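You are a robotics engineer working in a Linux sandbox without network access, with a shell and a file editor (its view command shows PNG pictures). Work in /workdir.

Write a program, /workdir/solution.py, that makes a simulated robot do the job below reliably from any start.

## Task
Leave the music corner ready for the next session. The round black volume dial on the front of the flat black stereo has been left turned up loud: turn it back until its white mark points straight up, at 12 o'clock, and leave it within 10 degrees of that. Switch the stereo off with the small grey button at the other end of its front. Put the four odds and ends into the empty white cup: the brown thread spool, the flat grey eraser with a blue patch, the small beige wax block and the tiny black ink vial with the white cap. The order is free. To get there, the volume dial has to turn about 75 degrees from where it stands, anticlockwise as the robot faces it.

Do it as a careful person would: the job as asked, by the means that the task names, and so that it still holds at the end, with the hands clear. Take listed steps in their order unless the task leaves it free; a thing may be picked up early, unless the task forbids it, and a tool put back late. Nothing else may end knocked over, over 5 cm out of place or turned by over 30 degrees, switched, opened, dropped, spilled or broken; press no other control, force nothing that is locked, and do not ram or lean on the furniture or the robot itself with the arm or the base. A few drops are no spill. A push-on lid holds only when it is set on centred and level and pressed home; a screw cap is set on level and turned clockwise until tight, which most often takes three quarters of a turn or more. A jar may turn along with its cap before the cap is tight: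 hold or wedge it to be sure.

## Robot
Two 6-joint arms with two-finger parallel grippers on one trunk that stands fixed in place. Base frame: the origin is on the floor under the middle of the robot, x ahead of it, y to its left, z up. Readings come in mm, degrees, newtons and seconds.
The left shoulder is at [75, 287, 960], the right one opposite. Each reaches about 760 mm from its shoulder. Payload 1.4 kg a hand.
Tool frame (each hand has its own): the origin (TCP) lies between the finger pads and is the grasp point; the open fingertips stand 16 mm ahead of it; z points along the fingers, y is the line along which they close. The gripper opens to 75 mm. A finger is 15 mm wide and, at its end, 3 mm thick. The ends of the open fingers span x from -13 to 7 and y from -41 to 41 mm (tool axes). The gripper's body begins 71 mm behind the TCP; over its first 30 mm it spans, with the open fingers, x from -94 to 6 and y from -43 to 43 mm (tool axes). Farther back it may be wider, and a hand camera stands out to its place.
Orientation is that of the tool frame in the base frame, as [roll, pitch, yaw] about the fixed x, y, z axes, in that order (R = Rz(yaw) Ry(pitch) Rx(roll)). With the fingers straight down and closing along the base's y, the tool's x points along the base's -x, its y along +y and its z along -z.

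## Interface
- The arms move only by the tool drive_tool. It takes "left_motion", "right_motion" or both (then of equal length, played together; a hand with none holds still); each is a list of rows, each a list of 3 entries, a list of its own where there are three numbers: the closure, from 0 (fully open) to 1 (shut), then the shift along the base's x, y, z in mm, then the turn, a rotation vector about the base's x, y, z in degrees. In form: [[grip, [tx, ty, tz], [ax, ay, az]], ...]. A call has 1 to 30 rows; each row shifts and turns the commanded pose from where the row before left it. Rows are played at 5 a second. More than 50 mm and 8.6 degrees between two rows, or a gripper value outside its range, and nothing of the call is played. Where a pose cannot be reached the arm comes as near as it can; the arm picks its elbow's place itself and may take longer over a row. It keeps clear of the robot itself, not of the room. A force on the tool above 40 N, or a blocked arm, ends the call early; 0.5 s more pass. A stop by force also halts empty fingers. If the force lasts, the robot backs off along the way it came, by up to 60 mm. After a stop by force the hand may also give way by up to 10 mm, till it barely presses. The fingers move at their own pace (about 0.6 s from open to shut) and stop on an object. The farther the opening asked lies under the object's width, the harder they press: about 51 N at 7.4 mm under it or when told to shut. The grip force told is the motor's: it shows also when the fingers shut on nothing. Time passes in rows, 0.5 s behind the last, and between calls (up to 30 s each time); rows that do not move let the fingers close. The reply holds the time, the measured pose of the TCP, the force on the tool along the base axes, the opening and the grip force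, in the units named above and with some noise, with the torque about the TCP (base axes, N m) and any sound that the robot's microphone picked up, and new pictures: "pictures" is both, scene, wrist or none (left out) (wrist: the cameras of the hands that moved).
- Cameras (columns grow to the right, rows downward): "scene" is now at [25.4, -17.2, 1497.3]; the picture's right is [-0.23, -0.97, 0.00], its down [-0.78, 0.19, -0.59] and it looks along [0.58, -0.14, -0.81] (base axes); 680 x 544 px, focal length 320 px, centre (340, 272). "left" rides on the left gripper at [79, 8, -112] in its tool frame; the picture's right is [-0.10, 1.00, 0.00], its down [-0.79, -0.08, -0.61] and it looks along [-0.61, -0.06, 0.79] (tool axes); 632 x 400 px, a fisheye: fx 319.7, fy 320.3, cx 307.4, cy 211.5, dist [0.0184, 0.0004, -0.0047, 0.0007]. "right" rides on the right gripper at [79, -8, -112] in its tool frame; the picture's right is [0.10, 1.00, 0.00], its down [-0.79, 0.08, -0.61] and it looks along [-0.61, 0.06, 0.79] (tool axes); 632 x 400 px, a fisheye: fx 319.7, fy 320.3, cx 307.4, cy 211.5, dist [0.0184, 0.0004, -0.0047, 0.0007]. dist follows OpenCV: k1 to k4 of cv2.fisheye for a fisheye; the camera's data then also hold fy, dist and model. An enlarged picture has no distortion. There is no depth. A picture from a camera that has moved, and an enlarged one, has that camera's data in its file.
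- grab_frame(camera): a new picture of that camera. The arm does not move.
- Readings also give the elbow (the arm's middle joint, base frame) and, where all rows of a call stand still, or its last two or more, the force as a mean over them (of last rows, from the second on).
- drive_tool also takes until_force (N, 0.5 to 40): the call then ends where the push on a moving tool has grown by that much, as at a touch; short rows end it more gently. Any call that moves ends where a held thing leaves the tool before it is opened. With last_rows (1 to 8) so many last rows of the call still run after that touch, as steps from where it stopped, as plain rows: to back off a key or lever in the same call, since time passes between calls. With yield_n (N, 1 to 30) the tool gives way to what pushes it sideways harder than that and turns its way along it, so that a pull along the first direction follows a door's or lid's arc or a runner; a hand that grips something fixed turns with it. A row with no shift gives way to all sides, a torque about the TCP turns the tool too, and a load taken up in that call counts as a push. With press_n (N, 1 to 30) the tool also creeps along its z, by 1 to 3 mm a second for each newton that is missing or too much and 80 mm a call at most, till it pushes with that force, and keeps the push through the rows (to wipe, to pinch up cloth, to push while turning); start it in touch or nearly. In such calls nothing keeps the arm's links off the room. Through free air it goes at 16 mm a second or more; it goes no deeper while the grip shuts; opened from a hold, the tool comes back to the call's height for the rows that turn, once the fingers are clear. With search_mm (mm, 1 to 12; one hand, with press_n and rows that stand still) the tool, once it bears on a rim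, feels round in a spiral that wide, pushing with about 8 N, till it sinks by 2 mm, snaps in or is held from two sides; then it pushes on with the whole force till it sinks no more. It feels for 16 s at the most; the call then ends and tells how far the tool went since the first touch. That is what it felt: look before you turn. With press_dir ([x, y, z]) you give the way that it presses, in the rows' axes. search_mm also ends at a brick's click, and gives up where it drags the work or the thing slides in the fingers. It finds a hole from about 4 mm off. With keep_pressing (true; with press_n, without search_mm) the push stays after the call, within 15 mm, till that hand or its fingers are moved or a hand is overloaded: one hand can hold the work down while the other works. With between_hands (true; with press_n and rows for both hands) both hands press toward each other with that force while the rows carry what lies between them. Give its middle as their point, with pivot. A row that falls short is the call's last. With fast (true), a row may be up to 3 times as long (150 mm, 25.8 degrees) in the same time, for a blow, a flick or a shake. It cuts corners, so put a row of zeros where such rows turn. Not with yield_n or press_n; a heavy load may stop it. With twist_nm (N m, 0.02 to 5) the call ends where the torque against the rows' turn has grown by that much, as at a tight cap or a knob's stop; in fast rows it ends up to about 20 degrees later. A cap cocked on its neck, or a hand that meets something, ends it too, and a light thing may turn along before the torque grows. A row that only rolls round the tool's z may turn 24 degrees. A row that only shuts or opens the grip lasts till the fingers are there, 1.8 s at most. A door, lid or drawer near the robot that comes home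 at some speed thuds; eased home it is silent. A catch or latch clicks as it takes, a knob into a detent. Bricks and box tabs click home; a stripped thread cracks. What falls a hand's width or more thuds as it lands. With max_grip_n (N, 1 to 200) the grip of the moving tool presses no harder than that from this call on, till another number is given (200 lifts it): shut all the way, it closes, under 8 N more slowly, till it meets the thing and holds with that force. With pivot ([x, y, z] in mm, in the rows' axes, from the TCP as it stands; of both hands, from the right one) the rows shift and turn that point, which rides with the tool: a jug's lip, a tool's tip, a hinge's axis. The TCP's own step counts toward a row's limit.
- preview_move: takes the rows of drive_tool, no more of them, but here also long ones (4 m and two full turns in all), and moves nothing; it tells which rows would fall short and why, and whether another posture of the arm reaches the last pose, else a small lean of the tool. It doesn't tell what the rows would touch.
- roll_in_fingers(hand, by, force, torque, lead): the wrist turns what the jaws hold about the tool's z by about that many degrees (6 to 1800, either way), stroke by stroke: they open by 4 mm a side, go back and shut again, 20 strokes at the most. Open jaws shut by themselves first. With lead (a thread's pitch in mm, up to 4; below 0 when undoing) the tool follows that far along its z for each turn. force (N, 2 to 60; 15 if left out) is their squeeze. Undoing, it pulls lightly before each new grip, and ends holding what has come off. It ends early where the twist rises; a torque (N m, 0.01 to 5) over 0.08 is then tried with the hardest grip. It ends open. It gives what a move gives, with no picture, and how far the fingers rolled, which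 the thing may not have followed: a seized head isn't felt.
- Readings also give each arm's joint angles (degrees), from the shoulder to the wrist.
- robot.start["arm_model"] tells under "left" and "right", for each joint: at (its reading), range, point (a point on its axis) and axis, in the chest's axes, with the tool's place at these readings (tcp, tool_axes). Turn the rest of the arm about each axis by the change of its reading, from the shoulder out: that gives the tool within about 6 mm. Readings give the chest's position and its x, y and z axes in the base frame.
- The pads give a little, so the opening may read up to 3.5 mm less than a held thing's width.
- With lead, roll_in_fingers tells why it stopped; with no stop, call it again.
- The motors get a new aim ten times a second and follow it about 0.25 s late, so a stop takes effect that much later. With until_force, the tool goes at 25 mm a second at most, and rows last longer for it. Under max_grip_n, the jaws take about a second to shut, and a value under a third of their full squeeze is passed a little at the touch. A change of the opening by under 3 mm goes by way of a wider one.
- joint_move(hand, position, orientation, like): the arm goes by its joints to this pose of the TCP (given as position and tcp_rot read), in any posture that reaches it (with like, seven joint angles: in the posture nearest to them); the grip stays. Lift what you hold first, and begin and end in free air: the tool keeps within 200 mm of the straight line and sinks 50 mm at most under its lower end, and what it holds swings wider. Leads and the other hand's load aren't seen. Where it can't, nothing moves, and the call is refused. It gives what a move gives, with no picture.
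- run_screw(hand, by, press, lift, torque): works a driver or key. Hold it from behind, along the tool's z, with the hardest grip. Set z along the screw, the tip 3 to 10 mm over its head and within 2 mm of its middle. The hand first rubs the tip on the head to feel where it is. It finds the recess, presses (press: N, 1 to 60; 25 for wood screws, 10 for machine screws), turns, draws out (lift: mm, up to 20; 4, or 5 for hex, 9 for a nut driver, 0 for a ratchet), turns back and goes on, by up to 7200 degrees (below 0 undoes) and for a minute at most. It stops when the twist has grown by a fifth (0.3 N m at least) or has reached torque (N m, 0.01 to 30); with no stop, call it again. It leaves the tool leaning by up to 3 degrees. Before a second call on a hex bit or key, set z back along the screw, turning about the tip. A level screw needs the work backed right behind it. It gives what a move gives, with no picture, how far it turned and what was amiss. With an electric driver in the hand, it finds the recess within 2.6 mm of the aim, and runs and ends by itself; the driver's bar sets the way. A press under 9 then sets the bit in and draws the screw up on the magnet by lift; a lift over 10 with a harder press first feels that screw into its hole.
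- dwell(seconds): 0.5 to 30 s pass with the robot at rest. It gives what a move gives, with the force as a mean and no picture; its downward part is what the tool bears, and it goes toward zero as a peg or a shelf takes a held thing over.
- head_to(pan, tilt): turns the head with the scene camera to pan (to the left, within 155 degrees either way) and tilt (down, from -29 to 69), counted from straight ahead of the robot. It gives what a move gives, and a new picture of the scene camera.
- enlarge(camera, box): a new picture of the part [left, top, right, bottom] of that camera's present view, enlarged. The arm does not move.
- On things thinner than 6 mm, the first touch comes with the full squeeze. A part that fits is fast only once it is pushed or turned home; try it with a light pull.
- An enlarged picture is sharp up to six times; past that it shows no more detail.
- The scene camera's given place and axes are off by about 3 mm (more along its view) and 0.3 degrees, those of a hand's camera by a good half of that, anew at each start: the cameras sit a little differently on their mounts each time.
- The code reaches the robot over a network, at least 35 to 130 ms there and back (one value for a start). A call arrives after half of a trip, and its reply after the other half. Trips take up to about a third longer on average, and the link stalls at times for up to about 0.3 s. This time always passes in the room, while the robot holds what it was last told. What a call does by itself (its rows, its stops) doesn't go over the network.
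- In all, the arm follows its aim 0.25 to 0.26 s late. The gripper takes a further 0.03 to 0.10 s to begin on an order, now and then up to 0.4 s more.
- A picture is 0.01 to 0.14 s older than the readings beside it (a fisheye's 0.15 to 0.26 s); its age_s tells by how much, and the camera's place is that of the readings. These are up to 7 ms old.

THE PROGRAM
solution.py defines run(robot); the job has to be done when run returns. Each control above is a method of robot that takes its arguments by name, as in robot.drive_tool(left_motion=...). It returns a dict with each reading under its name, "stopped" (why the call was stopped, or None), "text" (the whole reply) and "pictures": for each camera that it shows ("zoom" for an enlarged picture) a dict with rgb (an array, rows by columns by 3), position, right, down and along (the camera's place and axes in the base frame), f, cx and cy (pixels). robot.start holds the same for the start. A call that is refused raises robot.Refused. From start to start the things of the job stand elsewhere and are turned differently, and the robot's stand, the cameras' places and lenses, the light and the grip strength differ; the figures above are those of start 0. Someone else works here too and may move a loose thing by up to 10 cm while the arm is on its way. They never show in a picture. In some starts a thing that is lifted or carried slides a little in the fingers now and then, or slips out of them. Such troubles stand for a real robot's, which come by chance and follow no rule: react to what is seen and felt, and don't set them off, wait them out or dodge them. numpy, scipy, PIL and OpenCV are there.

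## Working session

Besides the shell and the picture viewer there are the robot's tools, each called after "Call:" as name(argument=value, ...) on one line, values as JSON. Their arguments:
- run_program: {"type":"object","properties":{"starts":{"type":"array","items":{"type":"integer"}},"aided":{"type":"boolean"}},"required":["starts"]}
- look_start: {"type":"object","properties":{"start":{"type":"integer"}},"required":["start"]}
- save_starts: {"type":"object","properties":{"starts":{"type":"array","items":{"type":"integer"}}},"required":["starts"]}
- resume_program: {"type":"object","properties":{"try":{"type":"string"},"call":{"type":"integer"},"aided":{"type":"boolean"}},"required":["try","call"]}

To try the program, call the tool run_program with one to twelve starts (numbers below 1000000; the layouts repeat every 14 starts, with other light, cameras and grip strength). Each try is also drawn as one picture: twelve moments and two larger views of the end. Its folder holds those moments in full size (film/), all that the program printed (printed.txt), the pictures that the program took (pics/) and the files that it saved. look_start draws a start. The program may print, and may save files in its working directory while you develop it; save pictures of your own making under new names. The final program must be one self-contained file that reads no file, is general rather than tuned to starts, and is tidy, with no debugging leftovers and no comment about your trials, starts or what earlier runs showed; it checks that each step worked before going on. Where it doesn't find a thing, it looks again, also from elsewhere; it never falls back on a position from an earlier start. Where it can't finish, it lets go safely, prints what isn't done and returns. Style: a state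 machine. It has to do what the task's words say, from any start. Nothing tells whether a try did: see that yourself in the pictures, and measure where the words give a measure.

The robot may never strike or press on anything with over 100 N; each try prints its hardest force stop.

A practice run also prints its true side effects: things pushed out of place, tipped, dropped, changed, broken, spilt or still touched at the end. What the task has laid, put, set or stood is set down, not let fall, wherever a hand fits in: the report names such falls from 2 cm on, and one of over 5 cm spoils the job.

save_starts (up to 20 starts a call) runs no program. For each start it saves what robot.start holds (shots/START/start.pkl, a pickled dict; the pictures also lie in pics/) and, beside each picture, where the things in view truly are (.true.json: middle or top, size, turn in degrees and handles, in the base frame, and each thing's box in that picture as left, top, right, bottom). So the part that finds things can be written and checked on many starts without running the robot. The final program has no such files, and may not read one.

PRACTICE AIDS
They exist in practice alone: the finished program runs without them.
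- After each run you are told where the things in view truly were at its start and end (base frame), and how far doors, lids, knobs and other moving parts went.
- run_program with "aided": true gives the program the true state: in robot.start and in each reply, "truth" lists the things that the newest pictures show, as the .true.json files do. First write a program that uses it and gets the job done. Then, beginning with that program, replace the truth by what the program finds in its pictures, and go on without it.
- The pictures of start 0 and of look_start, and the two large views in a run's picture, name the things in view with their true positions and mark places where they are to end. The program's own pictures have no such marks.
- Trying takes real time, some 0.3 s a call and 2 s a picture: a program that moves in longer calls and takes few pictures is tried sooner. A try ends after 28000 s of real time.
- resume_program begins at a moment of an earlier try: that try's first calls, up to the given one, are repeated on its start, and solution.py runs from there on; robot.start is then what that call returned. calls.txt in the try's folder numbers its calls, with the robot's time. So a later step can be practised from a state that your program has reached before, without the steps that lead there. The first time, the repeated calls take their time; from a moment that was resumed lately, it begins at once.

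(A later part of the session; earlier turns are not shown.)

```bash
cd /workdir; cat parts/p1_base.py parts/p2_vision.py
```

```text
"""Readies the music corner: four odds and ends into the cup, the dial to 12 o'clock, the stereo off.

The head camera finds each thing by its colours and outline. The arms are soft, so a hand's true pose is
found by matching the desk's grain in its camera with the head's picture. After each step the arms clear
the view and the head looks again; whatever it doesn't see done is taken up anew. Job is the state machine.
"""
import itertools
from collections import Counter, defaultdict
from dataclasses import dataclass
from functools import partial

import cv2
import numpy as np
from scipy.spatial.transform import Rotation

# Lengths are in mm, angles in degrees, all in the base frame unless said otherwise.
X, Y, Z = np.eye(3)
DESK = 760.0
WORK_AREA = (300.0, 900.0, -520.0, 320.0)  # x and y limits of the part of the desk that is searched

CUP_R, CUP_INNER_R, CUP_H, CUP_FLOOR = 42.0, 38.5, 72.0, 4.0
STEREO_W, STEREO_D, STEREO_H = 400.0, 260.0, 72.0
# Places on the stereo: depth behind its front, to the left of its middle, above the desk.
DIAL_NECK, DIAL_R = 10.0, 16.0  # from the middle of the dial's head to the stereo's front; its radius
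DIAL_SECTIONS = [(DIAL_R * np.cos(a), 8.5 * np.sin(a) - 1.5) for a in np.radians(range(-75, 76, 15))]
MARK_AHEAD = 6.5  # of the dial's middle
DIAL_AT = np.array([-DIAL_NECK, -171.0, 26.0])
BUTTON_AT = np.array([-3.0, 174.0, 26.0])
CASE_AT = np.array([STEREO_D / 2, 0.0, STEREO_H / 2])


def turn(vector):
    """Rotation matrices of rotation vectors."""
    return Rotation.from_rotvec(vector, degrees=True).as_matrix()


def spin(axis, angles):
    return turn(np.multiply.outer(np.asarray(angles, float), axis))


def rotvec(matrix):
    return Rotation.from_matrix(matrix).as_rotvec(degrees=True)


def norm(v):
    return np.linalg.norm(v, axis=-1)


def unit(v):
    return v / norm(v)[..., None]


def dot(a, b):
    return (a * b).sum(-1)


def heading(v):
    return np.degrees(np.arctan2(v[..., 1], v[..., 0]))


def grid(*values):
    return np.array(list(itertools.product(*values)), float)


def rings(*sections):
    """Points of a round body, from its (radius, height) sections."""
    angles = np.arange(24) * np.pi / 12
    return np.array([(r * np.cos(a), r * np.sin(a), z) for r, z in sections for a in angles])


def block(size, bevel):
    """Points of a block with bevelled edges."""
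    half = np.array(size) / 2
    return np.vstack([grid((-1, 1), (-1, 1), (-1, 1)) * (half - bevel * (1 - axis)) for axis in np.eye(3)])


# ---------------------------------------------------------------- the things

@dataclass
class Kind:
    size: tuple   # along its own x, y and z
    parts: tuple  # (colour, points about its middle) of each convex part
    rests: tuple  # (its own direction that points up, turns about the vertical worth trying, how unlikely that is)
    round: bool = False


HALF_TURN, FULL_TURN = range(0, 180, 15), range(0, 360, 20)
KINDS = {
    "cup": Kind((84, 84, 72), (("white", rings((39, -36), (CUP_R, -30), (CUP_R, 36))),), ((Z, (0,), 0),), True),
    "wax": Kind((22, 22, 47), (("beige", block((22, 22, 47), 2.0)),),
                ((Z, range(0, 90, 15), 0), (X, HALF_TURN, 0.04))),
    "spool": Kind((26, 26, 36), (("brown", rings((12.5, -18), (12.5, 18))),),
                  ((Z, (0,), 0), (X, HALF_TURN, 0.04)), True),
    "vial": Kind((22, 22, 37), (("black", rings((10.5, -18.5), (10.5, 1), (8, 6))),
                                ("cap", rings((8.7, 6), (8.7, 18.5)))),
                 ((Z, (0,), 0), (X, FULL_TURN, 0.04), (-Z, (0,), 0.08)), True),
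    "eraser": Kind((22, 45, 12), (("lilac", block((22, 45, 12), 1.0)),),
                   ((Z, HALF_TURN, 0), (X, HALF_TURN, 0.08), (Y, HALF_TURN, 0.12))),
    "stereo": Kind((0, STEREO_W, STEREO_H), (("panel", block((0, STEREO_W, STEREO_H), 0)),),
                   ((Z, range(-45, 46, 5), 0),)),
    "case": Kind((STEREO_D, STEREO_W, STEREO_H), (("", block((STEREO_D, STEREO_W, STEREO_H), 0)),), ()),
    "dial": Kind((10, 32, 32), (("", rings(*DIAL_SECTIONS)[:, ::-1]),), ()),
    "button": Kind((6, 22, 15), (("", block((6, 22, 15), 1.5)),), ()),
}


@dataclass
class Thing:
    name: str
    pos: np.ndarray
    rot: np.ndarray
    score: float = 0.0

    @property
    def kind(self):
        return KINDS[self.name]

    @property
    def points(self):
        return self.pos + np.vstack([points for _, points in self.kind.parts]) @ self.rot.T

    @property
    def upright(self):
        return abs(self.rot[2, 2]) > 0.7

    def moved(self, shift=0.0, by=0.0):
        return Thing(self.name, self.pos + shift, spin(Z, by) @ self.rot, self.score)

    def distance(self, points):
        """From points to the thing's surface; below 0 inside it."""
        local, half = np.abs((points - self.pos) @ self.rot), np.array(self.kind.size) / 2
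        out = np.stack([norm(local[..., :2]), local[..., 2]], -1) - half[1:] if self.kind.round else local - half
        return norm(np.maximum(out, 0)) + np.minimum(out.max(-1), 0)

    def place(self, offset):
        """A place given on the thing, its height counted from the desk."""
        return np.array([*self.pos[:2], DESK]) + self.rot @ offset


def resting(name, up, yaw):
    """The thing at rest on the desk with its own direction `up` pointing up, at x = y = 0."""
    lay = Rotation.align_vectors([Z], [up])[0].as_matrix()
    return Thing(name, Z * (DESK + abs(up @ KINDS[name].size) / 2), spin(Z, yaw) @ lay)


# ---------------------------------------------------------------- seeing

# Ranges of log red, log red/green and log blue/green, each counted from the desk's own colour.
COLOURS = {
    "desk": [((-0.5, 0.36), (-0.26, 0.70), (-0.07, 0.10))],
    "sheet": [((-0.2, 1.2), (-1.6, -0.85), (-0.8, -0.25))],  # the green one along the desk's edge
    "white": [((0.0, 3.0), (-0.60, -0.12), (-0.06, 0.24))],
    "cap": [((0.1, 3.0), (-0.60, -0.18), (-0.14, 0.12))],
    "beige": [((-0.15, 1.9), (-0.62, -0.21), (-0.36, -0.035))],
    "brown": [((-0.7, 1.3), (-0.24, 0.13), (-0.40, -0.055)),  # in the light
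              ((-1.1, 0.5), (-0.10, 0.55), (-0.70, -0.17))],  # in the shade
    "lilac": [((-0.35, 1.9), (-0.62, -0.20), (0.125, 1.0))],
    "black": [((-2.3, 0.3), (-0.70, -0.08), (-0.14, 0.20))],
    "panel": [((-3.0, -0.85), (-0.80, 0.05), (-0.12, 2.0))],
}
COLOUR_EDGE = (0.20, 0.08, 0.05)


class View:
    """A picture with its camera."""

    def __init__(self, picture):
        self.rgb = picture["rgb"].astype(np.float32)
        self.pos = np.array(picture["position"], float)
        self.rot = np.array([picture["right"], picture["down"], picture["along"]], float).T
        self.focal = np.array([picture["f"], picture.get("fy", picture["f"])], float)
        self.centre = np.array([picture["cx"], picture["cy"]], float) - 0.5
        self.dist = picture["dist"] if picture.get("model") == "fisheye" else None
        self.pixels = np.dstack(np.indices(self.rgb.shape[:2])[::-1])
        # 0 in a fisheye's black corners, and where the hand is in the way
        self.clear = (norm((self.pixels - self.centre) / self.focal) < 1.11).astype(np.float32)
        self._tones, self._colours = None, {}

    def _fisheye(self, angle):
        return 1 + sum(k * angle ** (2 * i + 2) for i, k in enumerate(self.dist))

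    def project(self, points):
        local = (np.asarray(points, float) - self.pos) @ self.rot
        if self.dist is None:
            scale = 1 / np.maximum(local[..., 2], 1.0)
        else:
            off = norm(local[..., :2]) + 1e-9
            angle = np.minimum(np.arctan2(off, local[..., 2]), 1.6)
            scale = angle * self._fisheye(angle) / off
        return self.centre + self.focal * local[..., :2] * scale[..., None]

    def rays(self, pixels):
        xy = (np.asarray(pixels, float) - self.centre) / self.focal
        if self.dist is None:
            return unit(np.concatenate([xy, np.ones_like(xy[..., :1])], -1)) @ self.rot.T
        bent = norm(xy)[..., None] + 1e-9
        angle = bent
        for _ in range(5):
            angle = bent / self._fisheye(angle)
        return np.concatenate([np.sin(angle) * xy / bent, np.cos(angle)], -1) @ self.rot.T

    def hit(self, pixels, point, normal=Z):
        """Where the pixels' rays meet a plane."""
        rays = self.rays(pixels)
        return self.pos + rays * (((point - self.pos) @ normal) / (rays @ normal))[..., None]

    def sample(self, image, points):
        """An image's values at a 2-D array of places in the room; 0 outside the picture."""
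        return cv2.remap(image, self.project(points).astype(np.float32), None, cv2.INTER_LINEAR)

    def outline(self, points, origin=(0, 0), shape=None):
        """Mask of a convex body's outline in a window of the picture."""
        mask = np.zeros(shape or self.clear.shape, np.uint8)
        pixels = np.clip(self.project(points) - origin, -3000, 3000)
        cv2.fillConvexPoly(mask, cv2.convexHull(np.round(pixels * 16).astype(np.int32)), 1, shift=4)
        return mask.astype(np.float32)

    @property
    def tones(self):
        """Log brightness and hues, counted from the desk's, which takes out exposure and colour cast."""
        if self._tones is None:
            r, g, b = np.log(cv2.GaussianBlur(self.rgb, (0, 0), 0.8) + 6).transpose(2, 0, 1)
            tones = np.dstack([r, r - g, b - g])
            x0, x1, y0, y1 = WORK_AREA
            places = grid(np.arange(x0, x1, 5), np.arange(y0, y1, 5), [DESK])[None]
            seen = self.sample(tones, places)[self.sample(self.clear, places) > 0.99]
            wood = seen[(seen[:, 1] > 0.2) & (seen[:, 1] < 0.75) & (np.abs(seen[:, 2] + 0.05) < 0.14)]
            self._tones = tones - np.median(wood if len(wood) > 20 else tones.reshape(-1, 3), 0)
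        return self._tones

    def colour(self, name):
        """How well each pixel has that colour, from 0 to 1."""
        if name not in self._colours:
            inside = [np.minimum(self.tones - low, high - self.tones) / np.float32(COLOUR_EDGE)
                      for low, high in np.array(COLOURS[name], np.float32).mT]
            self._colours[name] = np.clip(np.min(inside, -1).max(0) + 0.5, 0, 1)
            if name != "desk":
                self._colours[name] *= 1 - self.colour("desk")
        return self._colours[name]


def climb(score, start, steps, rounds=4):
    """Pattern search for the values with the highest score; a step of 0 holds a value."""
    best, steps = np.array(start, float), np.diag(np.array(steps, float))
    top = score(best)
    for _ in range(rounds):
        for _ in range(8):
            before = top
            for step in (s * sign for s in steps if s.any() for sign in (1, -1)):
                value = score(best + step)
                if value > top:
                    best, top = best + step, value
            if top == before:
                break
        steps /= 2
    return best, top


def visible(view, hiders):
    """Mask of the pixels that neither the hand nor one of these things covers."""
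    known = view.clear.copy()
    for hider in hiders:
        known *= 1 - cv2.dilate(view.outline(hider.points), np.ones((5, 5), np.uint8))
    return known


def in_sight(view, thing, known):
    """The share of the thing's outline that lies in the picture and is not covered."""
    whole = cv2.contourArea(cv2.convexHull(view.project(thing.points).astype(np.float32)))
    return float((view.outline(thing.points) * known).sum() / (whole + 1e-6))


def overlap(view, thing, known, margin=0.22):
    """How well the thing's outline and colours match the picture, from 0 to 1."""
    pixels = view.project(thing.points)
    pad = margin * np.ptp(pixels, axis=0).min() + 2
    x0, y0 = np.maximum(pixels.min(0) - pad, 0).astype(int)
    x1, y1 = np.minimum(pixels.max(0) + pad, known.shape[::-1]).astype(int)
    if min(x1 - x0, y1 - y0) < 4:
        return 0.0
    window = np.s_[y0:y1, x0:x1]
    known = known[window]
    if thing.name == "cup":
        known = known * (1 - view.outline(thing.pos + rings((CUP_R - 8, CUP_H / 2)), (x0, y0), known.shape))
    parts = sorted(((colour, thing.pos + points @ thing.rot.T) for colour, points in thing.kind.parts),
                   key=lambda part: norm(part[1].mean(0) - view.pos))
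    covered, scores = np.zeros_like(known), []
    for colour, points in parts:
        mask = view.outline(points, (x0, y0), known.shape) * (1 - covered)
        covered += mask
        shown = view.colour(colour)[window] * known
        both, mine = (shown * mask).sum(), (mask * known).sum()
        stray = (shown * (1 - mask)).sum() * (0.25 if colour == "black" else 1.0)
        scores.append(both / (mine + stray + 1e-6))
    whole = cv2.contourArea(cv2.convexHull(pixels.astype(np.float32)))
    share = (covered * known).sum() / (whole + 1e-6)
    return float(np.prod(scores) ** (1 / len(scores)) * min(1.0, share / 0.35) * min(1.0, 0.8 + 0.3 * share))


def fit(view, thing, known, step=4.0):
    """The thing shifted and turned on the desk to where it matches the picture best."""
    turns = 0 if thing.kind.round and thing.upright else 2.0 if thing.name == "stereo" else 10.0
    best, top = climb(lambda v: overlap(view, thing.moved(np.array([v[0], v[1], 0]), v[2]), known),
                      (0, 0, 0), (step, step, turns), rounds=5)
    found = thing.moved(np.array([best[0], best[1], 0]), best[2])
    found.score = top
    return found


def plausible(view, thing):
    """Tells the cup from white paper, by its light and shade, and the eraser from things that are blue all over."""
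    inside = view.outline(thing.points) > 0.5
    if thing.name == "cup":
        inside &= cv2.erode(view.colour("white"), np.ones((5, 5), np.uint8)) > 0.5
        return inside.any() and np.ptp(np.percentile(view.tones[inside, 0], (15, 85))) > 0.15
    return thing.name != "eraser" or np.median(view.tones[inside, 2]) < 0.42


def find(view, name, desk, hiders, least, refuted=()):
    """The best match for a thing anywhere on the desk, however it rests; None if there is none.

    A standing and a lying thing can look alike, so a place where the fingers found nothing counts for less."""
    kind, known = KINDS[name], visible(view, hiders)
    colour, part = kind.parts[-1]
    mask = (view.colour(colour) * known > 0.5).astype(np.uint8)
    mask = cv2.morphologyEx(mask, cv2.MORPH_CLOSE, np.ones((3, 3), np.uint8))
    mask = cv2.morphologyEx(mask, cv2.MORPH_OPEN, np.ones((5, 5), np.uint8))
    _, _, stats, centres = cv2.connectedComponentsWithStats(mask)
    poses = [[resting(name, up, yaw) for yaw in yaws] for up, yaws, _ in kind.rests]

    def put(pose, pixel):
        middle = pose.pos + pose.rot @ part.mean(0)
        return pose.moved(view.hit(pixel, middle) - middle)

    best = None
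    for area, centre in zip(stats[1:, cv2.CC_STAT_AREA], centres[1:]):
        guess = put(poses[0][len(poses[0]) // 2], centre)
        if view.rays(centre)[2] > -0.15 or not desk.holds(guess.points).any():
            continue
        if not 0.2 < area / (view.outline(guess.pos + part @ guess.rot.T).sum() + 1) < 3:
            continue
        for rest, (_, _, doubt) in zip(poses, kind.rests):
            tries = sorted((put(pose, centre) for pose in rest), key=lambda t: -overlap(view, t, known))
            for thing in tries[:2]:
                if overlap(view, thing, known) > 0.4 * least:
                    thing = fit(view, thing, known, 8.0 if name in ("cup", "stereo") else 4.0)
                    thing.score -= doubt + 0.12 * sum(norm((thing.pos - at) * (1, 1, 4)) < 9 for at in refuted)
                    if (best is None or thing.score > best.score) and plausible(view, thing):
                        best = thing
    return best if best is not None and best.score > least else None


def shows_in_cup(view, cup, name):
    """Whether a patch of the thing's colour shows through the cup's mouth."""
    mouth = view.outline(cup.pos + rings((CUP_INNER_R - 5, CUP_H / 2))) * view.clear
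    colour = view.colour(KINDS[name].parts[0][0]) * (view.tones[..., 0] < (-0.5 if name == "vial" else 9))
    patch = cv2.morphologyEx(colour * mouth, cv2.MORPH_OPEN, np.ones((3, 3), np.uint8))
    return bool(patch.sum() > 0.03 * mouth.sum() > 0)


def find_control(view, guess, reach=18.0):
    """The dial or the button near a guess, found by its outline against the stereo's dark front."""
    scale = view.focal[0] / norm(guess.pos - view.pos)
    mask = cv2.GaussianBlur(view.outline(guess.points), (0, 0), 0.7)
    edge = mask - cv2.GaussianBlur(mask, (0, 0), 1.5 * scale)
    middle, size, reach = view.project(guess.pos), int(46 * scale), int(reach * scale)
    red = cv2.getRectSubPix(view.tones[..., 0].copy(), (size + 2 * reach,) * 2, tuple(middle))
    light = np.clip(red - np.percentile(red, 15), 0.2, 1.0).astype(np.float32)
    match = cv2.matchTemplate(light, cv2.getRectSubPix(edge, (size, size), tuple(middle)), cv2.TM_CCORR)
    match = cv2.resize(match, None, fx=5, fy=5, interpolation=cv2.INTER_CUBIC) / (0.8 * edge[edge > 0].sum())
    _, score, _, peak = cv2.minMaxLoc(match)
    return Thing(guess.name, view.hit(middle + (np.array(peak) - 2) / 5 - reach, guess.pos), guess.rot, score)


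def mark_angle(view, dial):
    """The angle of the dial's white mark, clockwise from 12 o'clock; None if it doesn't show."""
    steps = np.arange(-15, 15.1, 0.25)
    face = grid(steps, steps).reshape(len(steps), len(steps), 2)  # up and to the right
    places = dial.pos + face @ np.array([Z, -dial.rot[:, 1]]) - MARK_AHEAD * dial.rot[:, 0]
    light = view.sample(view.rgb[..., 1].copy(), places)
    light = (light - cv2.morphologyEx(light, cv2.MORPH_OPEN, np.ones((21, 21), np.uint8))) * (norm(face) < 15)
    level = np.percentile(light, 99)
    count, labels = cv2.connectedComponents((light > 0.4 * level).astype(np.uint8))
    if count < 2 or level < 12:
        return None
    mark = labels == np.bincount(labels.ravel())[1:].argmax() + 1
    weights = np.minimum(light[mark], 0.7 * level) - 0.35 * level
    middle = np.average(face[mark], 0, weights)
    if mark.sum() < 150 or not 4 < norm(middle) < 13:
        return None
    spread, axes = np.linalg.eigh(np.cov(face[mark].T, aweights=weights))
    outward = axes[:, 1] @ unit(middle)
    if spread[1] < 5 * spread[0] or abs(outward) < 0.85:  # the mark is a line that runs out from the middle
        return None
    return float(heading(axes[:, 1] * outward))


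def displays_lit(view, stereo):
    """Whether the strip of displays along the top of the stereo's front shines."""
    strip = grid([0], np.arange(-190, 100), np.arange(48, 68))
    light = view.sample(view.rgb.max(-1), (stereo.place(np.zeros(3)) + strip @ stereo.rot.T)[None])
    return bool((light > 200).mean() > 0.03)
```

```bash
cd /workdir; cat parts/p3_desk.py
```

```text
class DeskMap:
    """The desk seen from above: its extent, and its grain, by which a hand camera's true place is found."""
    CELL = 1.5

    def __init__(self, view):
        x0, x1, y0, y1 = WORK_AREA
        xs, ys = np.arange(x0, x1, self.CELL), np.arange(y0, y1, self.CELL)
        self.places = grid(xs, ys, [DESK]).reshape(len(xs), len(ys), 3)
        self.grain = np.zeros((len(xs), len(ys), 2), np.float32)
        wood, sheet = (cv2.blur(view.sample(view.colour(name), self.places), (9, 9)) for name in ("desk", "sheet"))
        wide = cv2.morphologyEx((wood + sheet > 0.6).astype(np.uint8), cv2.MORPH_OPEN,
                                cv2.getStructuringElement(cv2.MORPH_ELLIPSE, (45, 45)))
        self.top = np.zeros_like(wide)
        if wide.any():
            cv2.fillConvexPoly(self.top, cv2.convexHull(cv2.findNonZero(wide)), 1)
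        self.bare = self.top * (sheet < 0.5)

    def learn(self, view, things):
        grain, usable = self._grain(view, visible(view, things), True)
        self.grain[usable] = grain[usable]

    def holds(self, points, bare=False):
        """Whether the desk, or the bare desk, lies under these points."""
        cell = np.round((points[..., :2] - self.places[0, 0, :2]) / self.CELL).astype(int)
        inside = np.clip(cell, 0, np.array(self.top.shape) - 1)
        return ((self.bare if bare else self.top)[inside[..., 0], inside[..., 1]] > 0) & (cell == inside).all(-1)

    def backdrop(self, view):
        """Mask of the pixels that have the desk behind them."""
        return self.holds(view.hit(view.pixels, DESK * Z)) & (view.rays(view.pixels)[..., 2] < -0.05)

    def _grain(self, view, known, usable):
        """The picture laid flat on the desk, with only its fine and faint pattern left."""
        logs = np.log(view.sample(cv2.GaussianBlur(view.rgb, (0, 0), 0.8), self.places) + 6)
        bands = np.dstack([logs[..., 0], logs[..., 1:].mean(-1)])
        usable = usable & (view.sample(known, self.places) > 0.99)

        def smooth(image, sigma):
            weight = usable.astype(np.float32)
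            return cv2.GaussianBlur(image * weight[..., None], (0, 0), sigma) / (
                cv2.GaussianBlur(weight, (0, 0), sigma)[..., None] + 1e-4)

        strong = np.abs(smooth(bands, 0.8) - smooth(bands, 4)).max(-1) > 0.26
        usable &= cv2.dilate(strong.astype(np.uint8), np.ones((5, 5), np.uint8)) == 0
        fine = smooth(bands, 0.8) - smooth(bands, 4)
        fine /= np.sqrt(smooth(fine ** 2, 10)) + 0.01
        return np.clip(fine, -2.5, 2.5) * usable[..., None], usable

    def _matches(self, view, things, reach, most=110):
        """Rays of the camera, in its own axes, and the places on the desk whose grain they show."""
        towards = self.places - view.pos
        near = (self.bare > 0) & (norm(towards) < 420) & (unit(towards)[..., 2] < -0.22)
        grain, usable = self._grain(view, visible(view, things), near)
        half = 11
        edge = half + reach
        cover = cv2.blur(usable.astype(np.float32), (2 * half + 1,) * 2)
        cells = np.argwhere(cover[edge:-edge:6, edge:-edge:6] > 0.7) * 6 + edge
        seen, true = [], []
        for i, j in np.random.default_rng(0).permutation(cells)[:most]:
            match = sum(cv2.matchTemplate(self.grain[i - edge:i + edge + 1, j - edge:j + edge + 1, k],
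                                          grain[i - half:i + half + 1, j - half:j + half + 1, k],
                                          cv2.TM_CCOEFF_NORMED) for k in (0, 1)) / 2
            a, b = np.unravel_index(match.argmax(), match.shape)
            if match[a, b] > 0.4 and 0 < min(a, b) and max(a, b) < 2 * reach:
                peak = [(lo - hi) / (2 * (lo - 2 * mid + hi) - 1e-9)
                        for lo, mid, hi in (match[a - 1:a + 2, b], match[a, b - 1:b + 2])]
                seen.append(self.places[i, j])
                true.append(self.places[i, j, :2] + (np.array([a, b]) - reach + peak) * self.CELL)
        return unit(np.reshape(seen, (-1, 3)) - view.pos) @ view.rot, np.array(true)

    def locate(self, view, tcp, things):
        """Moves the view to its true place. Gives that turn about the TCP and that shift, or None."""
        pos, rot = view.pos, view.rot
        prior = np.diag(1 / np.array([3.0, 3.0, 3.0, 6.0, 6.0, 6.0]) ** 2)
        rng, error = np.random.default_rng(0), np.zeros(6)

        def camera(e):
            return tcp + e[3:] + turn(e[:3]) @ (pos - tcp), turn(e[:3]) @ rot

        def misses(e):
            at, axes = camera(e)
            down = rays @ axes.T
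            return (at + down * (DESK - at[2]) / down[:, 2:])[:, :2] - true

        for reach, slack in ((22, 4.0), (6, 2.0), (3, 1.4)):
            rays, true = self._matches(view, things, reach)
            if len(rays) < 10:
                break
            miss = misses(error)
            slope = np.stack([(misses(error + 0.01 * axis) - miss) / 0.01 for axis in np.eye(6)], -1)
            trios = rng.integers(len(rays), size=(500, 3))
            rows, right = slope[trios].reshape(-1, 6, 6), miss[trios].reshape(-1, 6, 1)
            steps = -np.linalg.solve(rows.mT @ rows + prior, rows.mT @ right + (prior @ error)[:, None])[..., 0]
            left = norm(miss + np.einsum("nij,kj->kni", slope, steps))
            error = error + steps[np.exp(-0.5 * (left / slack) ** 2).sum(1).argmax()]
            for _ in range(6):
                miss = misses(error)
                weighted = (slope / (1 + (2 * norm(miss) / slack) ** 2)[:, None, None] ** 2).reshape(-1, 6)
                error = error - np.linalg.solve(weighted.T @ slope.reshape(-1, 6) + prior,
                                                weighted.T @ miss.ravel() + prior @ error)
            view.pos, view.rot = camera(error)
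        else:
            agree = (norm(misses(error)) < slack).sum()
            if agree >= max(12, 0.5 * len(rays)) and norm(error[:3]) < 13 and norm(error[3:]) < 25:
                return turn(error[:3]), error[3:]
        view.pos, view.rot = pos, rot
        return None
```

```bash
cd /workdir; cat parts/p4_arm.py parts/p5_plan.py
```

```text
# ---------------------------------------------------------------- the arms

MIRROR = {"right": 1, "left": -1}
SHOULDER = {side: np.array([60.0, -300.0 * sign, 960.0]) for side, sign in MIRROR.items()}
LINKS = np.array([(20, 0, 0), (0, 0, 264), (-60, 0, 245), (0, 0, 73.9), (0, 0, 0), (44, 0, 166.4)])
JOINT_LOW, JOINT_HIGH = np.array([(-148, -88, 2, -88, 2, -118), (173, 118, 175, 88, 178, 118)])
CAMERA_AT = np.array([86.0, 0.0, -121.0])  # the middle of its housing, in the tool frame
FULL_OPENING, TIP = 75.0, 16.0  # the fingertips stand TIP ahead of the TCP
MOST_LEAD = np.array([10.0, 10.0, 20.0])  # of the command over the tool, when it puts a miss right
STICKING = 6.0  # the joints may hold this much longer when a move begins
TRAVEL_Z = DESK + CUP_H + 25  # the hand and its load travel above this


def facing(azimuth, tilt, roll=0.0, bank=0.0):
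    """Tool axes: the fingers lean by tilt from straight down toward the azimuth, and bank to the left."""
    return spin(Z, azimuth) @ spin(X, bank) @ spin(Y, 180 - np.asarray(tilt)) @ spin(Z, roll)


def joints(side, pos, rot):
    """Joint angles for tool poses, and how far these lie within reach (degrees or mm, whichever is less)."""
    wrist = pos - rot @ LINKS[5] - SHOULDER[side]
    out = unit(wrist * (1, 1, 0))
    across, along = np.cross(Z, out), rot[..., 2]
    link = unit(along - across * dot(along, across)[..., None])
    span = wrist - LINKS[3, 2] * link - LINKS[0, 0] * out
    upper, fore = norm(LINKS[1:3])
    bend = np.arccos(np.clip((dot(span, span) - upper ** 2 - fore ** 2) / (2 * upper * fore), -1, 1))
    lift = np.degrees(np.arctan2(dot(span, out), span[..., 2])
                      - np.arctan2(fore * np.sin(bend), upper + fore * np.cos(bend)))
    elbow = np.degrees(bend + np.arctan2(-LINKS[2, 0], LINKS[2, 2]))
    pitch = np.degrees(np.arctan2(dot(link, out), link[..., 2])) % 360 - lift - elbow
    swing = np.degrees(np.arcsin(np.clip(dot(along, across), -1, 1)))
    hinge = np.cross(across, link)
    roll = np.degrees(np.arctan2(dot(rot[..., 0], np.cross(along, hinge)), dot(rot[..., 0], hinge)))
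    sign = MIRROR[side]
    angles = np.stack([sign * heading(out), lift, elbow, pitch, 90 - sign * swing, sign * roll], -1)
    margin = np.minimum(angles - JOINT_LOW, JOINT_HIGH - angles).min(-1)
    return angles, np.minimum(margin, upper + fore - norm(span))


def tool_pose(side, angles):
    sign = MIRROR[side]
    pos, rot = SHOULDER[side], np.eye(3)
    for axis, angle, link in zip((sign * Z, Y, Y, Y, sign * X, sign * Z), angles - (0, 0, 0, 0, 90, 0), LINKS):
        rot = rot @ spin(axis, angle)
        pos = pos + rot @ link
    return pos, rot


def finger_points(opening, sign, levels=(16, 10, 3, -5, -13, -21, -30, -40, -50, -60, -73)):
    """Points on one finger, a wedge that grows toward the hand; in the tool frame."""
    points = []
    for z in levels:
        back = np.interp(-z, (-16, 0, 20, 40, 50, 60, 71), (-11, -14, -30, -48, -61, -86, -94))
        points.append(grid(np.linspace(back, 6, int(6 - back) // 14 + 2),
                           sign * (opening / 2 + np.array([0, 3 + 0.31 * (TIP - z)])), [z]))
    return np.vstack(points)


def body_points(half_width=46):
    return grid(np.linspace(-94, 6, 7), np.linspace(-half_width, half_width, 7), (-72, -85, -100))


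def hand_points(side, opening):
    """Points on the fingers, the gripper's body, its motor and its camera; in the tool frame."""
    motor = rings((29, -115), (29, -140), (36, -170), (36, -200))[::2] - 44 * X
    camera = block((30, 32, 30), 6) + CAMERA_AT - 8 * MIRROR[side] * Y
    stalk = grid(np.arange(0, 70, 14), [0], [-118])
    return np.vstack([finger_points(opening, 1), finger_points(opening, -1), body_points(), motor, camera, stalk])


def carried(points, pos, rot):
    """Points of the tool frame in the base frame, for one pose or many."""
    return pos[..., None, :] + points @ np.swapaxes(rot, -1, -2)


def lifted(pos, rot, hanging=TIP):
    """The place straight above at which the fingers, with what hangs below them, and the camera can travel."""
    camera = (rot @ CAMERA_AT)[..., 2] - 20
    height = np.maximum(TRAVEL_Z + np.maximum(hanging, -camera), pos[..., 2])
    return pos * (1, 1, 0) + height[..., None] * Z


class Arm:
    """One arm. Poses are true ones: the readings put right by what the hand's camera last showed."""

    def __init__(self, robot, side):
        self.robot, self.side = robot, side
        self.bend, self.offset, self.closure = np.eye(3), np.zeros(3), 0.0
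        self.load = None  # what the fingers hold, in the tool frame
        self._note(robot.start)
        self.aim = self.read

    def _note(self, reply):
        self.reply = reply
        self.read = (np.array(reply[self.side + "_position"], float),
                     Rotation.from_euler("xyz", reply[self.side + "_tcp_rot"], degrees=True).as_matrix())
        self.opening = reply[self.side + "_opening"]

    @property
    def pos(self):
        return self.read[0] + self.offset

    @property
    def rot(self):
        return self.read[1] @ self.bend

    def as_read(self, pos, rot):
        return pos - self.offset, rot @ self.bend.T

    def reach(self, pos, rot):
        return joints(self.side, *self.as_read(pos, rot))[1]

    def _drive(self, aims, pace=40.0, rest=0, **options):
        """Leads the command through these poses. False if the move was stopped."""
        rows = []
        for pos, rot in aims:
            shift, by = pos - self.aim[0], rotvec(rot @ self.aim[1].T)
            count = int(max(norm(shift) / pace, norm(by) / 7)) + 1
            rows += [[self.closure, (shift / count).tolist(), (by / count).tolist()]] * count
            self.aim = pos, rot
        rows += [[self.closure, [0, 0, 0], [0, 0, 0]]] * rest
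        for first in range(0, len(rows), 30):
            self._note(self.robot.drive_tool(**{self.side + "_motion": rows[first:first + 30]}, **options))
            if self.reply["stopped"] or "out of reach" in self.reply["text"]:
                self.aim = self.read
                return False
        return True

    def go(self, pos, rot, pace=25.0, **options):
        """Along a straight line."""
        return self._drive([self.as_read(pos, rot)], pace, **options)

    def nudge(self, shift, pace=10.0, **options):
        return self._drive([(self.aim[0] + shift, self.aim[1])], pace, **options)

    def travel(self, pos, rot):
        """Through free air, with all joints turning evenly."""
        goal = self.as_read(pos, rot)
        start, end = joints(self.side, *self.aim)[0], joints(self.side, *goal)[0]
        count = int(np.abs(end - start).max() / 6) + 1
        way = [tool_pose(self.side, start + (end - start) * step / count) for step in range(1, count)]
        return self._drive(way + [goal])

    def _correct(self, miss):
        """A step toward making good a miss that never leads the command far from the tool, as it may be touching."""
        lead = self.aim[0] - self.read[0]
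        return np.clip(np.clip(0.75 * miss, -6, 6), np.minimum(-MOST_LEAD - lead, 0), np.maximum(MOST_LEAD - lead, 0))

    def settle(self, pos, within, tries=6):
        """Works against the joints' friction till the TCP is this near, along x, y and z."""
        for _ in range(tries):
            if (np.abs(pos - self.pos) < within).all() or not self.nudge(self._correct(pos - self.pos)):
                break

    def advance(self, pos, way, step, slack):
        """Along `way` to pos, in steps that put the drift right.

        Ends early at a click, or at a touch: where the tool stays behind while its command goes on by `slack`."""
        behind = -STICKING
        for _ in range(24):
            miss = pos - self.pos
            if miss @ way < 1.2 or behind > slack:
                break
            ahead = np.clip(miss @ way, 2.5, step)
            moved = self.nudge(ahead * way + self._correct(miss - (miss @ way) * way))
            if not moved or "click" in self.reply["text"]:
                break
            gained = (miss - (pos - self.pos)) @ way
            behind = 0.0 if gained > 0.6 * ahead else behind + ahead - gained

    def rise(self, hanging=TIP):
        """Straight up to travelling height."""
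        top = lifted(self.pos, self.rot, hanging)
        return self._drive([(place - self.offset, self.aim[1]) for place in (self.pos + 15 * Z, top + 15 * Z)], 12.0)

    def swing(self, centre, by):
        """Turns the tool about a point, by a rotation vector."""
        arm = self.pos - centre
        return self._drive([(self.aim[0] + turn(by * part) @ arm - arm, turn(by * part) @ self.aim[1])
                            for part in np.arange(1, 5) / 4])

    def open_to(self, opening, **options):
        self.closure = float(np.clip(1 - opening / FULL_OPENING, 0, 1))
        return self._drive([self.aim], rest=1, **options)

    def look(self, desk, things):
        """The hand camera's view, and whether the desk's grain told where the hand truly is."""
        self._note(self.robot.dwell(seconds=0.5))
        view = View(self.robot.grab_frame(camera=self.side)["pictures"][self.side])
        parts = [finger_points(self.opening, 1), finger_points(self.opening, -1), body_points(60)]
        for part in parts + ([self.load.points] if self.load else []):
            view.clear *= 1 - cv2.dilate(view.outline(carried(part, *self.read)), np.ones((9, 9), np.uint8))
        error = desk.locate(view, self.read[0], things)
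        if error is not None:
            self.bend, self.offset = self.read[1].T @ error[0] @ self.read[1], error[1]
        else:
            by = self.rot @ self.read[1].T
            view.pos, view.rot = self.pos + by @ (view.pos - self.read[0]), by @ view.rot
        return view, error is not None

# ---------------------------------------------------------------- choosing poses

RIGHT_LIMIT = -470.0           # the rack stands beyond this y
HEAD = np.array([25.0, -10.0, 1497.0])
PAD = np.array([-2.0, 0.0, 6.0])  # the middle of the hold, in the tool frame
HANGING = 45.0                 # a load reaches at most this far below the TCP
STROKE = 18.0                  # the dial is turned by this much at a time
RUN_UP = 28.0                  # the last part of the way to the dial
PILE = 47.0                    # above this height in the cup, only a touch ends the way down
# Each thing's spot in the cup: how far from its middle, and which way as seen from the right shoulder.
SPOTS = {"wax": (18, 180), "spool": (19, 58), "vial": (20, -58), "eraser": (7, 0)}


@dataclass
class Pose:
    pos: np.ndarray
    rot: np.ndarray
    opening: float
    gap: float = 0.0    # to the nearest obstacle
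    width: float = 0.0  # of what the fingers are to shut on


def clearance(points, pos, rot, obstacles):
    """For each pose, the least distance from these points of the tool to the desk, the rack or an obstacle.

    The fingertips may come down to the desk."""
    floor, gaps = np.where(points[:, 2] > -15, -np.inf, DESK), []
    for first in range(0, len(pos), 200):
        cloud = carried(points, pos[first:first + 200], rot[first:first + 200])
        each = [cloud[..., 2] - floor, cloud[..., 1] - RIGHT_LIMIT] + [thing.distance(cloud) for thing in obstacles]
        gaps.append(np.min(each, (0, 2)))
    return np.concatenate(gaps or [[]])


def vantage(arm, pose, hanging=TIP):
    """A place at travelling height from which the hand's camera sees where the pose is."""
    above = lifted(pose.pos, pose.rot, hanging)
    back = above - 0.45 * (above - pose.pos)[2] * unit(pose.rot[:, 2] * (1, 1, 0))
    return back if arm.reach(back, pose.rot) > 2 else above


def plan_pick(arm, thing, obstacles):
    """A grasp from above that closes on two opposite sides; None if there is none."""
    ways = grid(range(-84, 85, 6), range(12, 65, 4), [0], range(-12, 13, 6))
    rot = spin(Z, heading(thing.pos - SHOULDER[arm.side])) @ facing(*ways.T)
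    size, closing = np.array(thing.kind.size), np.abs(rot[..., 1] @ thing.rot).clip(0, 1)
    if thing.kind.round:
        slant = np.degrees(np.arcsin(closing[:, 2]))
        sides = [(size[0], slant, 15)] + ([] if thing.upright else [(size[2], 90 - slant, 15)])
    else:  # a long thing turns square between the fingers even from far askew
        level = np.flatnonzero(abs(thing.rot[2]) < 0.7)
        sides = [(size[k], np.degrees(np.arccos(closing[:, k])), 46 if size[level].max() > 1.5 * size[k] else 30)
                 for k in level]
    if thing.name == "vial":  # by its body, not by its cap
        hold = thing.pos - (0 if thing.rot[2, 2] > 0.7 else 8) * (1 - closing[:, 2:]) * thing.rot[:, 2]
    else:
        hold = thing.pos + max(0.0, thing.pos[2] - DESK - 9) * Z
    best, least = None, np.inf
    for (width, askew, limit), extra in itertools.product(sides, (16, 28, 40)):
        if width + extra > FULL_OPENING:
            continue
        points, pos = hand_points(arm.side, width + extra), hold - rot @ PAD
        pos[:, 2] += np.maximum(DESK + 2 - carried(points[points[:, 2] > 0], pos, rot)[..., 2].min(1), 0)
        reach = np.minimum(arm.reach(pos - 8 * Z, rot), arm.reach(lifted(pos, rot, HANGING), rot))
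        spare = extra - (0 if thing.kind.round else 0.3 * askew + 0.005 * askew ** 2)
        chosen = np.flatnonzero((reach > 4) & (askew < limit) & (spare > 12))
        gap = clearance(points, pos[chosen], rot[chosen], obstacles)
        awkward = (0.2 * askew + 0.3 * abs(ways[:, 3]) + 0.12 * abs(ways[:, 1] - 30) + 0.02 * abs(ways[:, 0])
                   - 0.5 * np.minimum(reach, 14) + 0.4 * width - 0.25 * np.minimum(spare, 26) + 0.05 * extra)
        cost = np.where(gap > 2, awkward[chosen] - 1.5 * np.minimum(gap, 14), np.inf)
        if len(cost) and cost.min() < least:
            k = cost.argmin()
            best, least = Pose(pos[chosen[k]], rot[chosen[k]], width + extra, gap[k], width), cost[k]
    return best


def held(thing, pos, rot, width):
    """The thing in the frame of a tool that has shut on it to that width: centred and square between the fingers."""
    local = rot.T @ thing.rot
    if thing.kind.round and abs(local[1, 2]) < 0.7:
        across = unit(Y - local[:, 2] * local[1, 2])
    else:
        k = (np.abs(local[1]) - np.abs(np.array(thing.kind.size) - width) / 20).argmax()
        across = local[:, k] * np.sign(local[1, k])
    square = Rotation.align_vectors([Y], [across])[0].as_matrix()
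    return Thing(thing.name, rot.T @ (thing.pos - pos) * (1, 0, 1), square @ local)


def plan_place(arm, width, cup, taken, obstacles):
    """Where to let go in the cup: low, near the load's own spot, and beside what is there or else on top of it."""
    ways = grid(range(-60, 61, 12), range(14, 55, 4), [0], range(-12, 13, 12))
    rot = spin(Z, heading(cup.pos - SHOULDER[arm.side])) @ facing(*ways.T)
    foot = (rot @ arm.load.pos) * (1, 1, 0) + (arm.load.points @ rot.mT)[..., 2].min(1)[:, None] * Z
    middle = cup.pos * (1, 1, 0) + (DESK + CUP_FLOOR) * Z
    keep = np.minimum(arm.reach(middle - foot, rot), arm.reach(lifted(middle - foot, rot, HANGING), rot)) > 0
    ways, rot, foot = ways[keep], rot[keep], foot[keep]
    opening = width + 7
    fingers = np.vstack([finger_points(opening, sign, np.arange(TIP, -56, -4))[1::2] for sign in (1, -1)])
    hand, body = carried(fingers, -foot, rot), carried(arm.load.points, -foot, rot)
    lean = np.degrees(np.arccos(np.abs((rot @ arm.load.rot)[:, 2]).max(1).clip(0, 1)))
    awkward = 0.25 * lean + 0.03 * abs(ways[:, 0]) + 0.1 * abs(ways[:, 3])
    radius, bearing = SPOTS[arm.load.name]
    own = spin(Z, heading(cup.pos - SHOULDER["right"]) + bearing) @ (radius * X)
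    options = []
    for spot in own + grid(np.arange(-15, 16, 3), np.arange(-15, 16, 3), [0]):
        outside = norm((hand + spot)[..., :2]) > CUP_INNER_R - 3
        above = lowest = np.where(outside, CUP_H - CUP_FLOOR - hand[..., 2], 0).max(1)
        wall = CUP_INNER_R - norm((body + spot)[..., :2]).max(1)
        room = np.full(len(rot), 8.0)
        for other, radius, height in taken:
            beside = np.minimum(norm((body + spot - other)[..., :2]).min(1), norm(spot - other) - 10) - radius
            over = norm((hand + spot - other)[..., :2]) < radius + 1
            above = np.maximum(above, np.where(over, height - hand[..., 2], 0).max(1))
            above = np.maximum(above, np.where(beside < 0, height, 0))
            room = np.minimum(room, beside)
        cost = awkward + 0.2 * above + 0.6 * np.maximum(above - 15, 0) - 2 * np.minimum(wall, 6)
        cost += 1.2 * norm(spot - own) - 2 * np.minimum(room, 5)
        above = np.maximum(lowest, np.minimum(above, PILE))
        options += [(cost[k], k, spot + above[k] * Z) for k in np.argsort(cost)[:12] if wall[k] > 3]
    points = hand_points(arm.side, opening)
    for _, k, spot in sorted(options, key=lambda option: option[0]):
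        pos = middle + spot - foot[k]
        gap = clearance(points[points[:, 2] < -65], pos[None], rot[k][None], [cup, *obstacles])[0]
        if gap > 8 and min(arm.reach(pos - 8 * Z, rot[k]), arm.reach(lifted(pos, rot[k], HANGING), rot[k])) > 4:
            return Pose(pos, rot[k], opening, gap, width)
    return None


def plan_shift(arm, cup, shift, obstacles):
    """A hold on the cup's wall, just under its rim, by which it can be shifted; None if there is none."""
    azimuth, tilt, side = grid(range(-60, 61, 10), range(16, 49, 4), (-1, 1)).T
    rot = spin(Z, heading(cup.pos - SHOULDER[arm.side])) @ facing(azimuth, tilt)
    pos = cup.pos + (CUP_H / 2 - 4) * Z + (CUP_R - 2) * side[:, None] * rot[..., 1] - rot @ PAD
    opening = 24.0
    points = hand_points(arm.side, opening)
    gap = np.minimum(*[clearance(points, pos + end, rot, obstacles) for end in (0, shift)])
    reach = np.min([arm.reach(place, rot) for end in (0, shift)
                    for place in (pos + end - 8 * Z, lifted(pos + end, rot))], 0)
    k = (-np.minimum(gap, 16) - np.minimum(reach, 14) + 0.1 * abs(tilt - 24) + 0.04 * abs(azimuth)).argmin()
    return Pose(pos[k], rot[k], opening, gap[k], CUP_R - CUP_INNER_R) if min(gap[k], reach[k]) > 4 else None


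def way_in(rot, dial):
    """The direction in which the fingers come to the dial: steeply, so that they pass on either side of it."""
    return unit(rot[..., 2] - 0.4 * dial.rot[:, 0])


def plan_pinch(arm, dial, obstacles):
    """A square hold on the dial's rim, at the middle of a stroke; None if there is none."""
    axis, opening = dial.rot[:, 0], 2 * DIAL_R + 13
    roll, tilt, askew = grid(range(-48, 49, 6), range(42, 57, 2), range(-9, 10, 3)).T
    rot = dial.rot @ spin(X, roll) @ facing(askew, tilt)
    points = hand_points(arm.side, opening)
    tips, rest = grid((-4, 6), (-opening / 2 - 3, opening / 2 + 3), [TIP]), points[points[:, 2] < -15]
    offset = -rot @ (-1, 0, 12)
    offset += (DIAL_NECK - 2.5 - (carried(tips, offset, rot) @ axis).max(1))[:, None] * axis
    poses = [(dial.pos + (offset - back * way_in(rot, dial)) @ end.T, end @ rot)
             for end in spin(axis, (-STROKE / 2, STROKE / 2)) for back in (0, RUN_UP)]
    reach = np.min([arm.reach(*pose) for pose in poses] + [arm.reach(lifted(*poses[1]), poses[1][1])], 0)
    chosen = np.flatnonzero(reach > 4)
    loose = [thing for thing in obstacles if thing.name != "case"]
    gap = np.min([clearance(rest, pos[chosen], axes[chosen], loose) for pos, axes in poses], 0)
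    sight_line = dial.pos + np.outer(np.arange(20, 120, 8), unit(HEAD - dial.pos))  # the mark has to show as well
    gap = np.minimum(gap, min(thing.distance(sight_line).min() for thing in loose) - 6)
    awkward = 0.7 * abs(askew) + 0.04 * abs(roll) + 0.2 * abs(tilt - 48) - 0.3 * np.minimum(reach, 12)
    if not len(chosen) or gap.max() < 3:
        return None
    k = (awkward[chosen] - 1.5 * np.minimum(gap, 14)).argmin()
    return Pose(dial.pos + offset[chosen[k]], rot[chosen[k]], opening, gap[k], 2 * DIAL_R)


def plan_press(arm, button, obstacles):
    """The shut fingertips on the button, the hand on its side with its camera toward the desk."""
    ways = grid(range(-20, 21, 5), range(55, 76, 3), [-90 * MIRROR[arm.side]])
    rot = button.rot @ facing(*ways.T)
    pos = button.pos - 3 * button.rot[:, 0] - rot @ (1, 0, TIP)
    points = hand_points(arm.side, 0)
    gap = clearance(points[points[:, 2] < -15], pos, rot, obstacles)
    reach = np.minimum(arm.reach(pos + 12 * button.rot[:, 0], rot), arm.reach(lifted(pos, rot), rot))
    k = (-np.minimum(gap, 16) - np.minimum(reach, 14) + 0.1 * abs(ways[:, 0]) - 0.2 * ways[:, 1]).argmin()
    return Pose(pos[k], rot[k], 0.0, gap[k]) if min(gap[k], reach[k]) > 3 else None
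```

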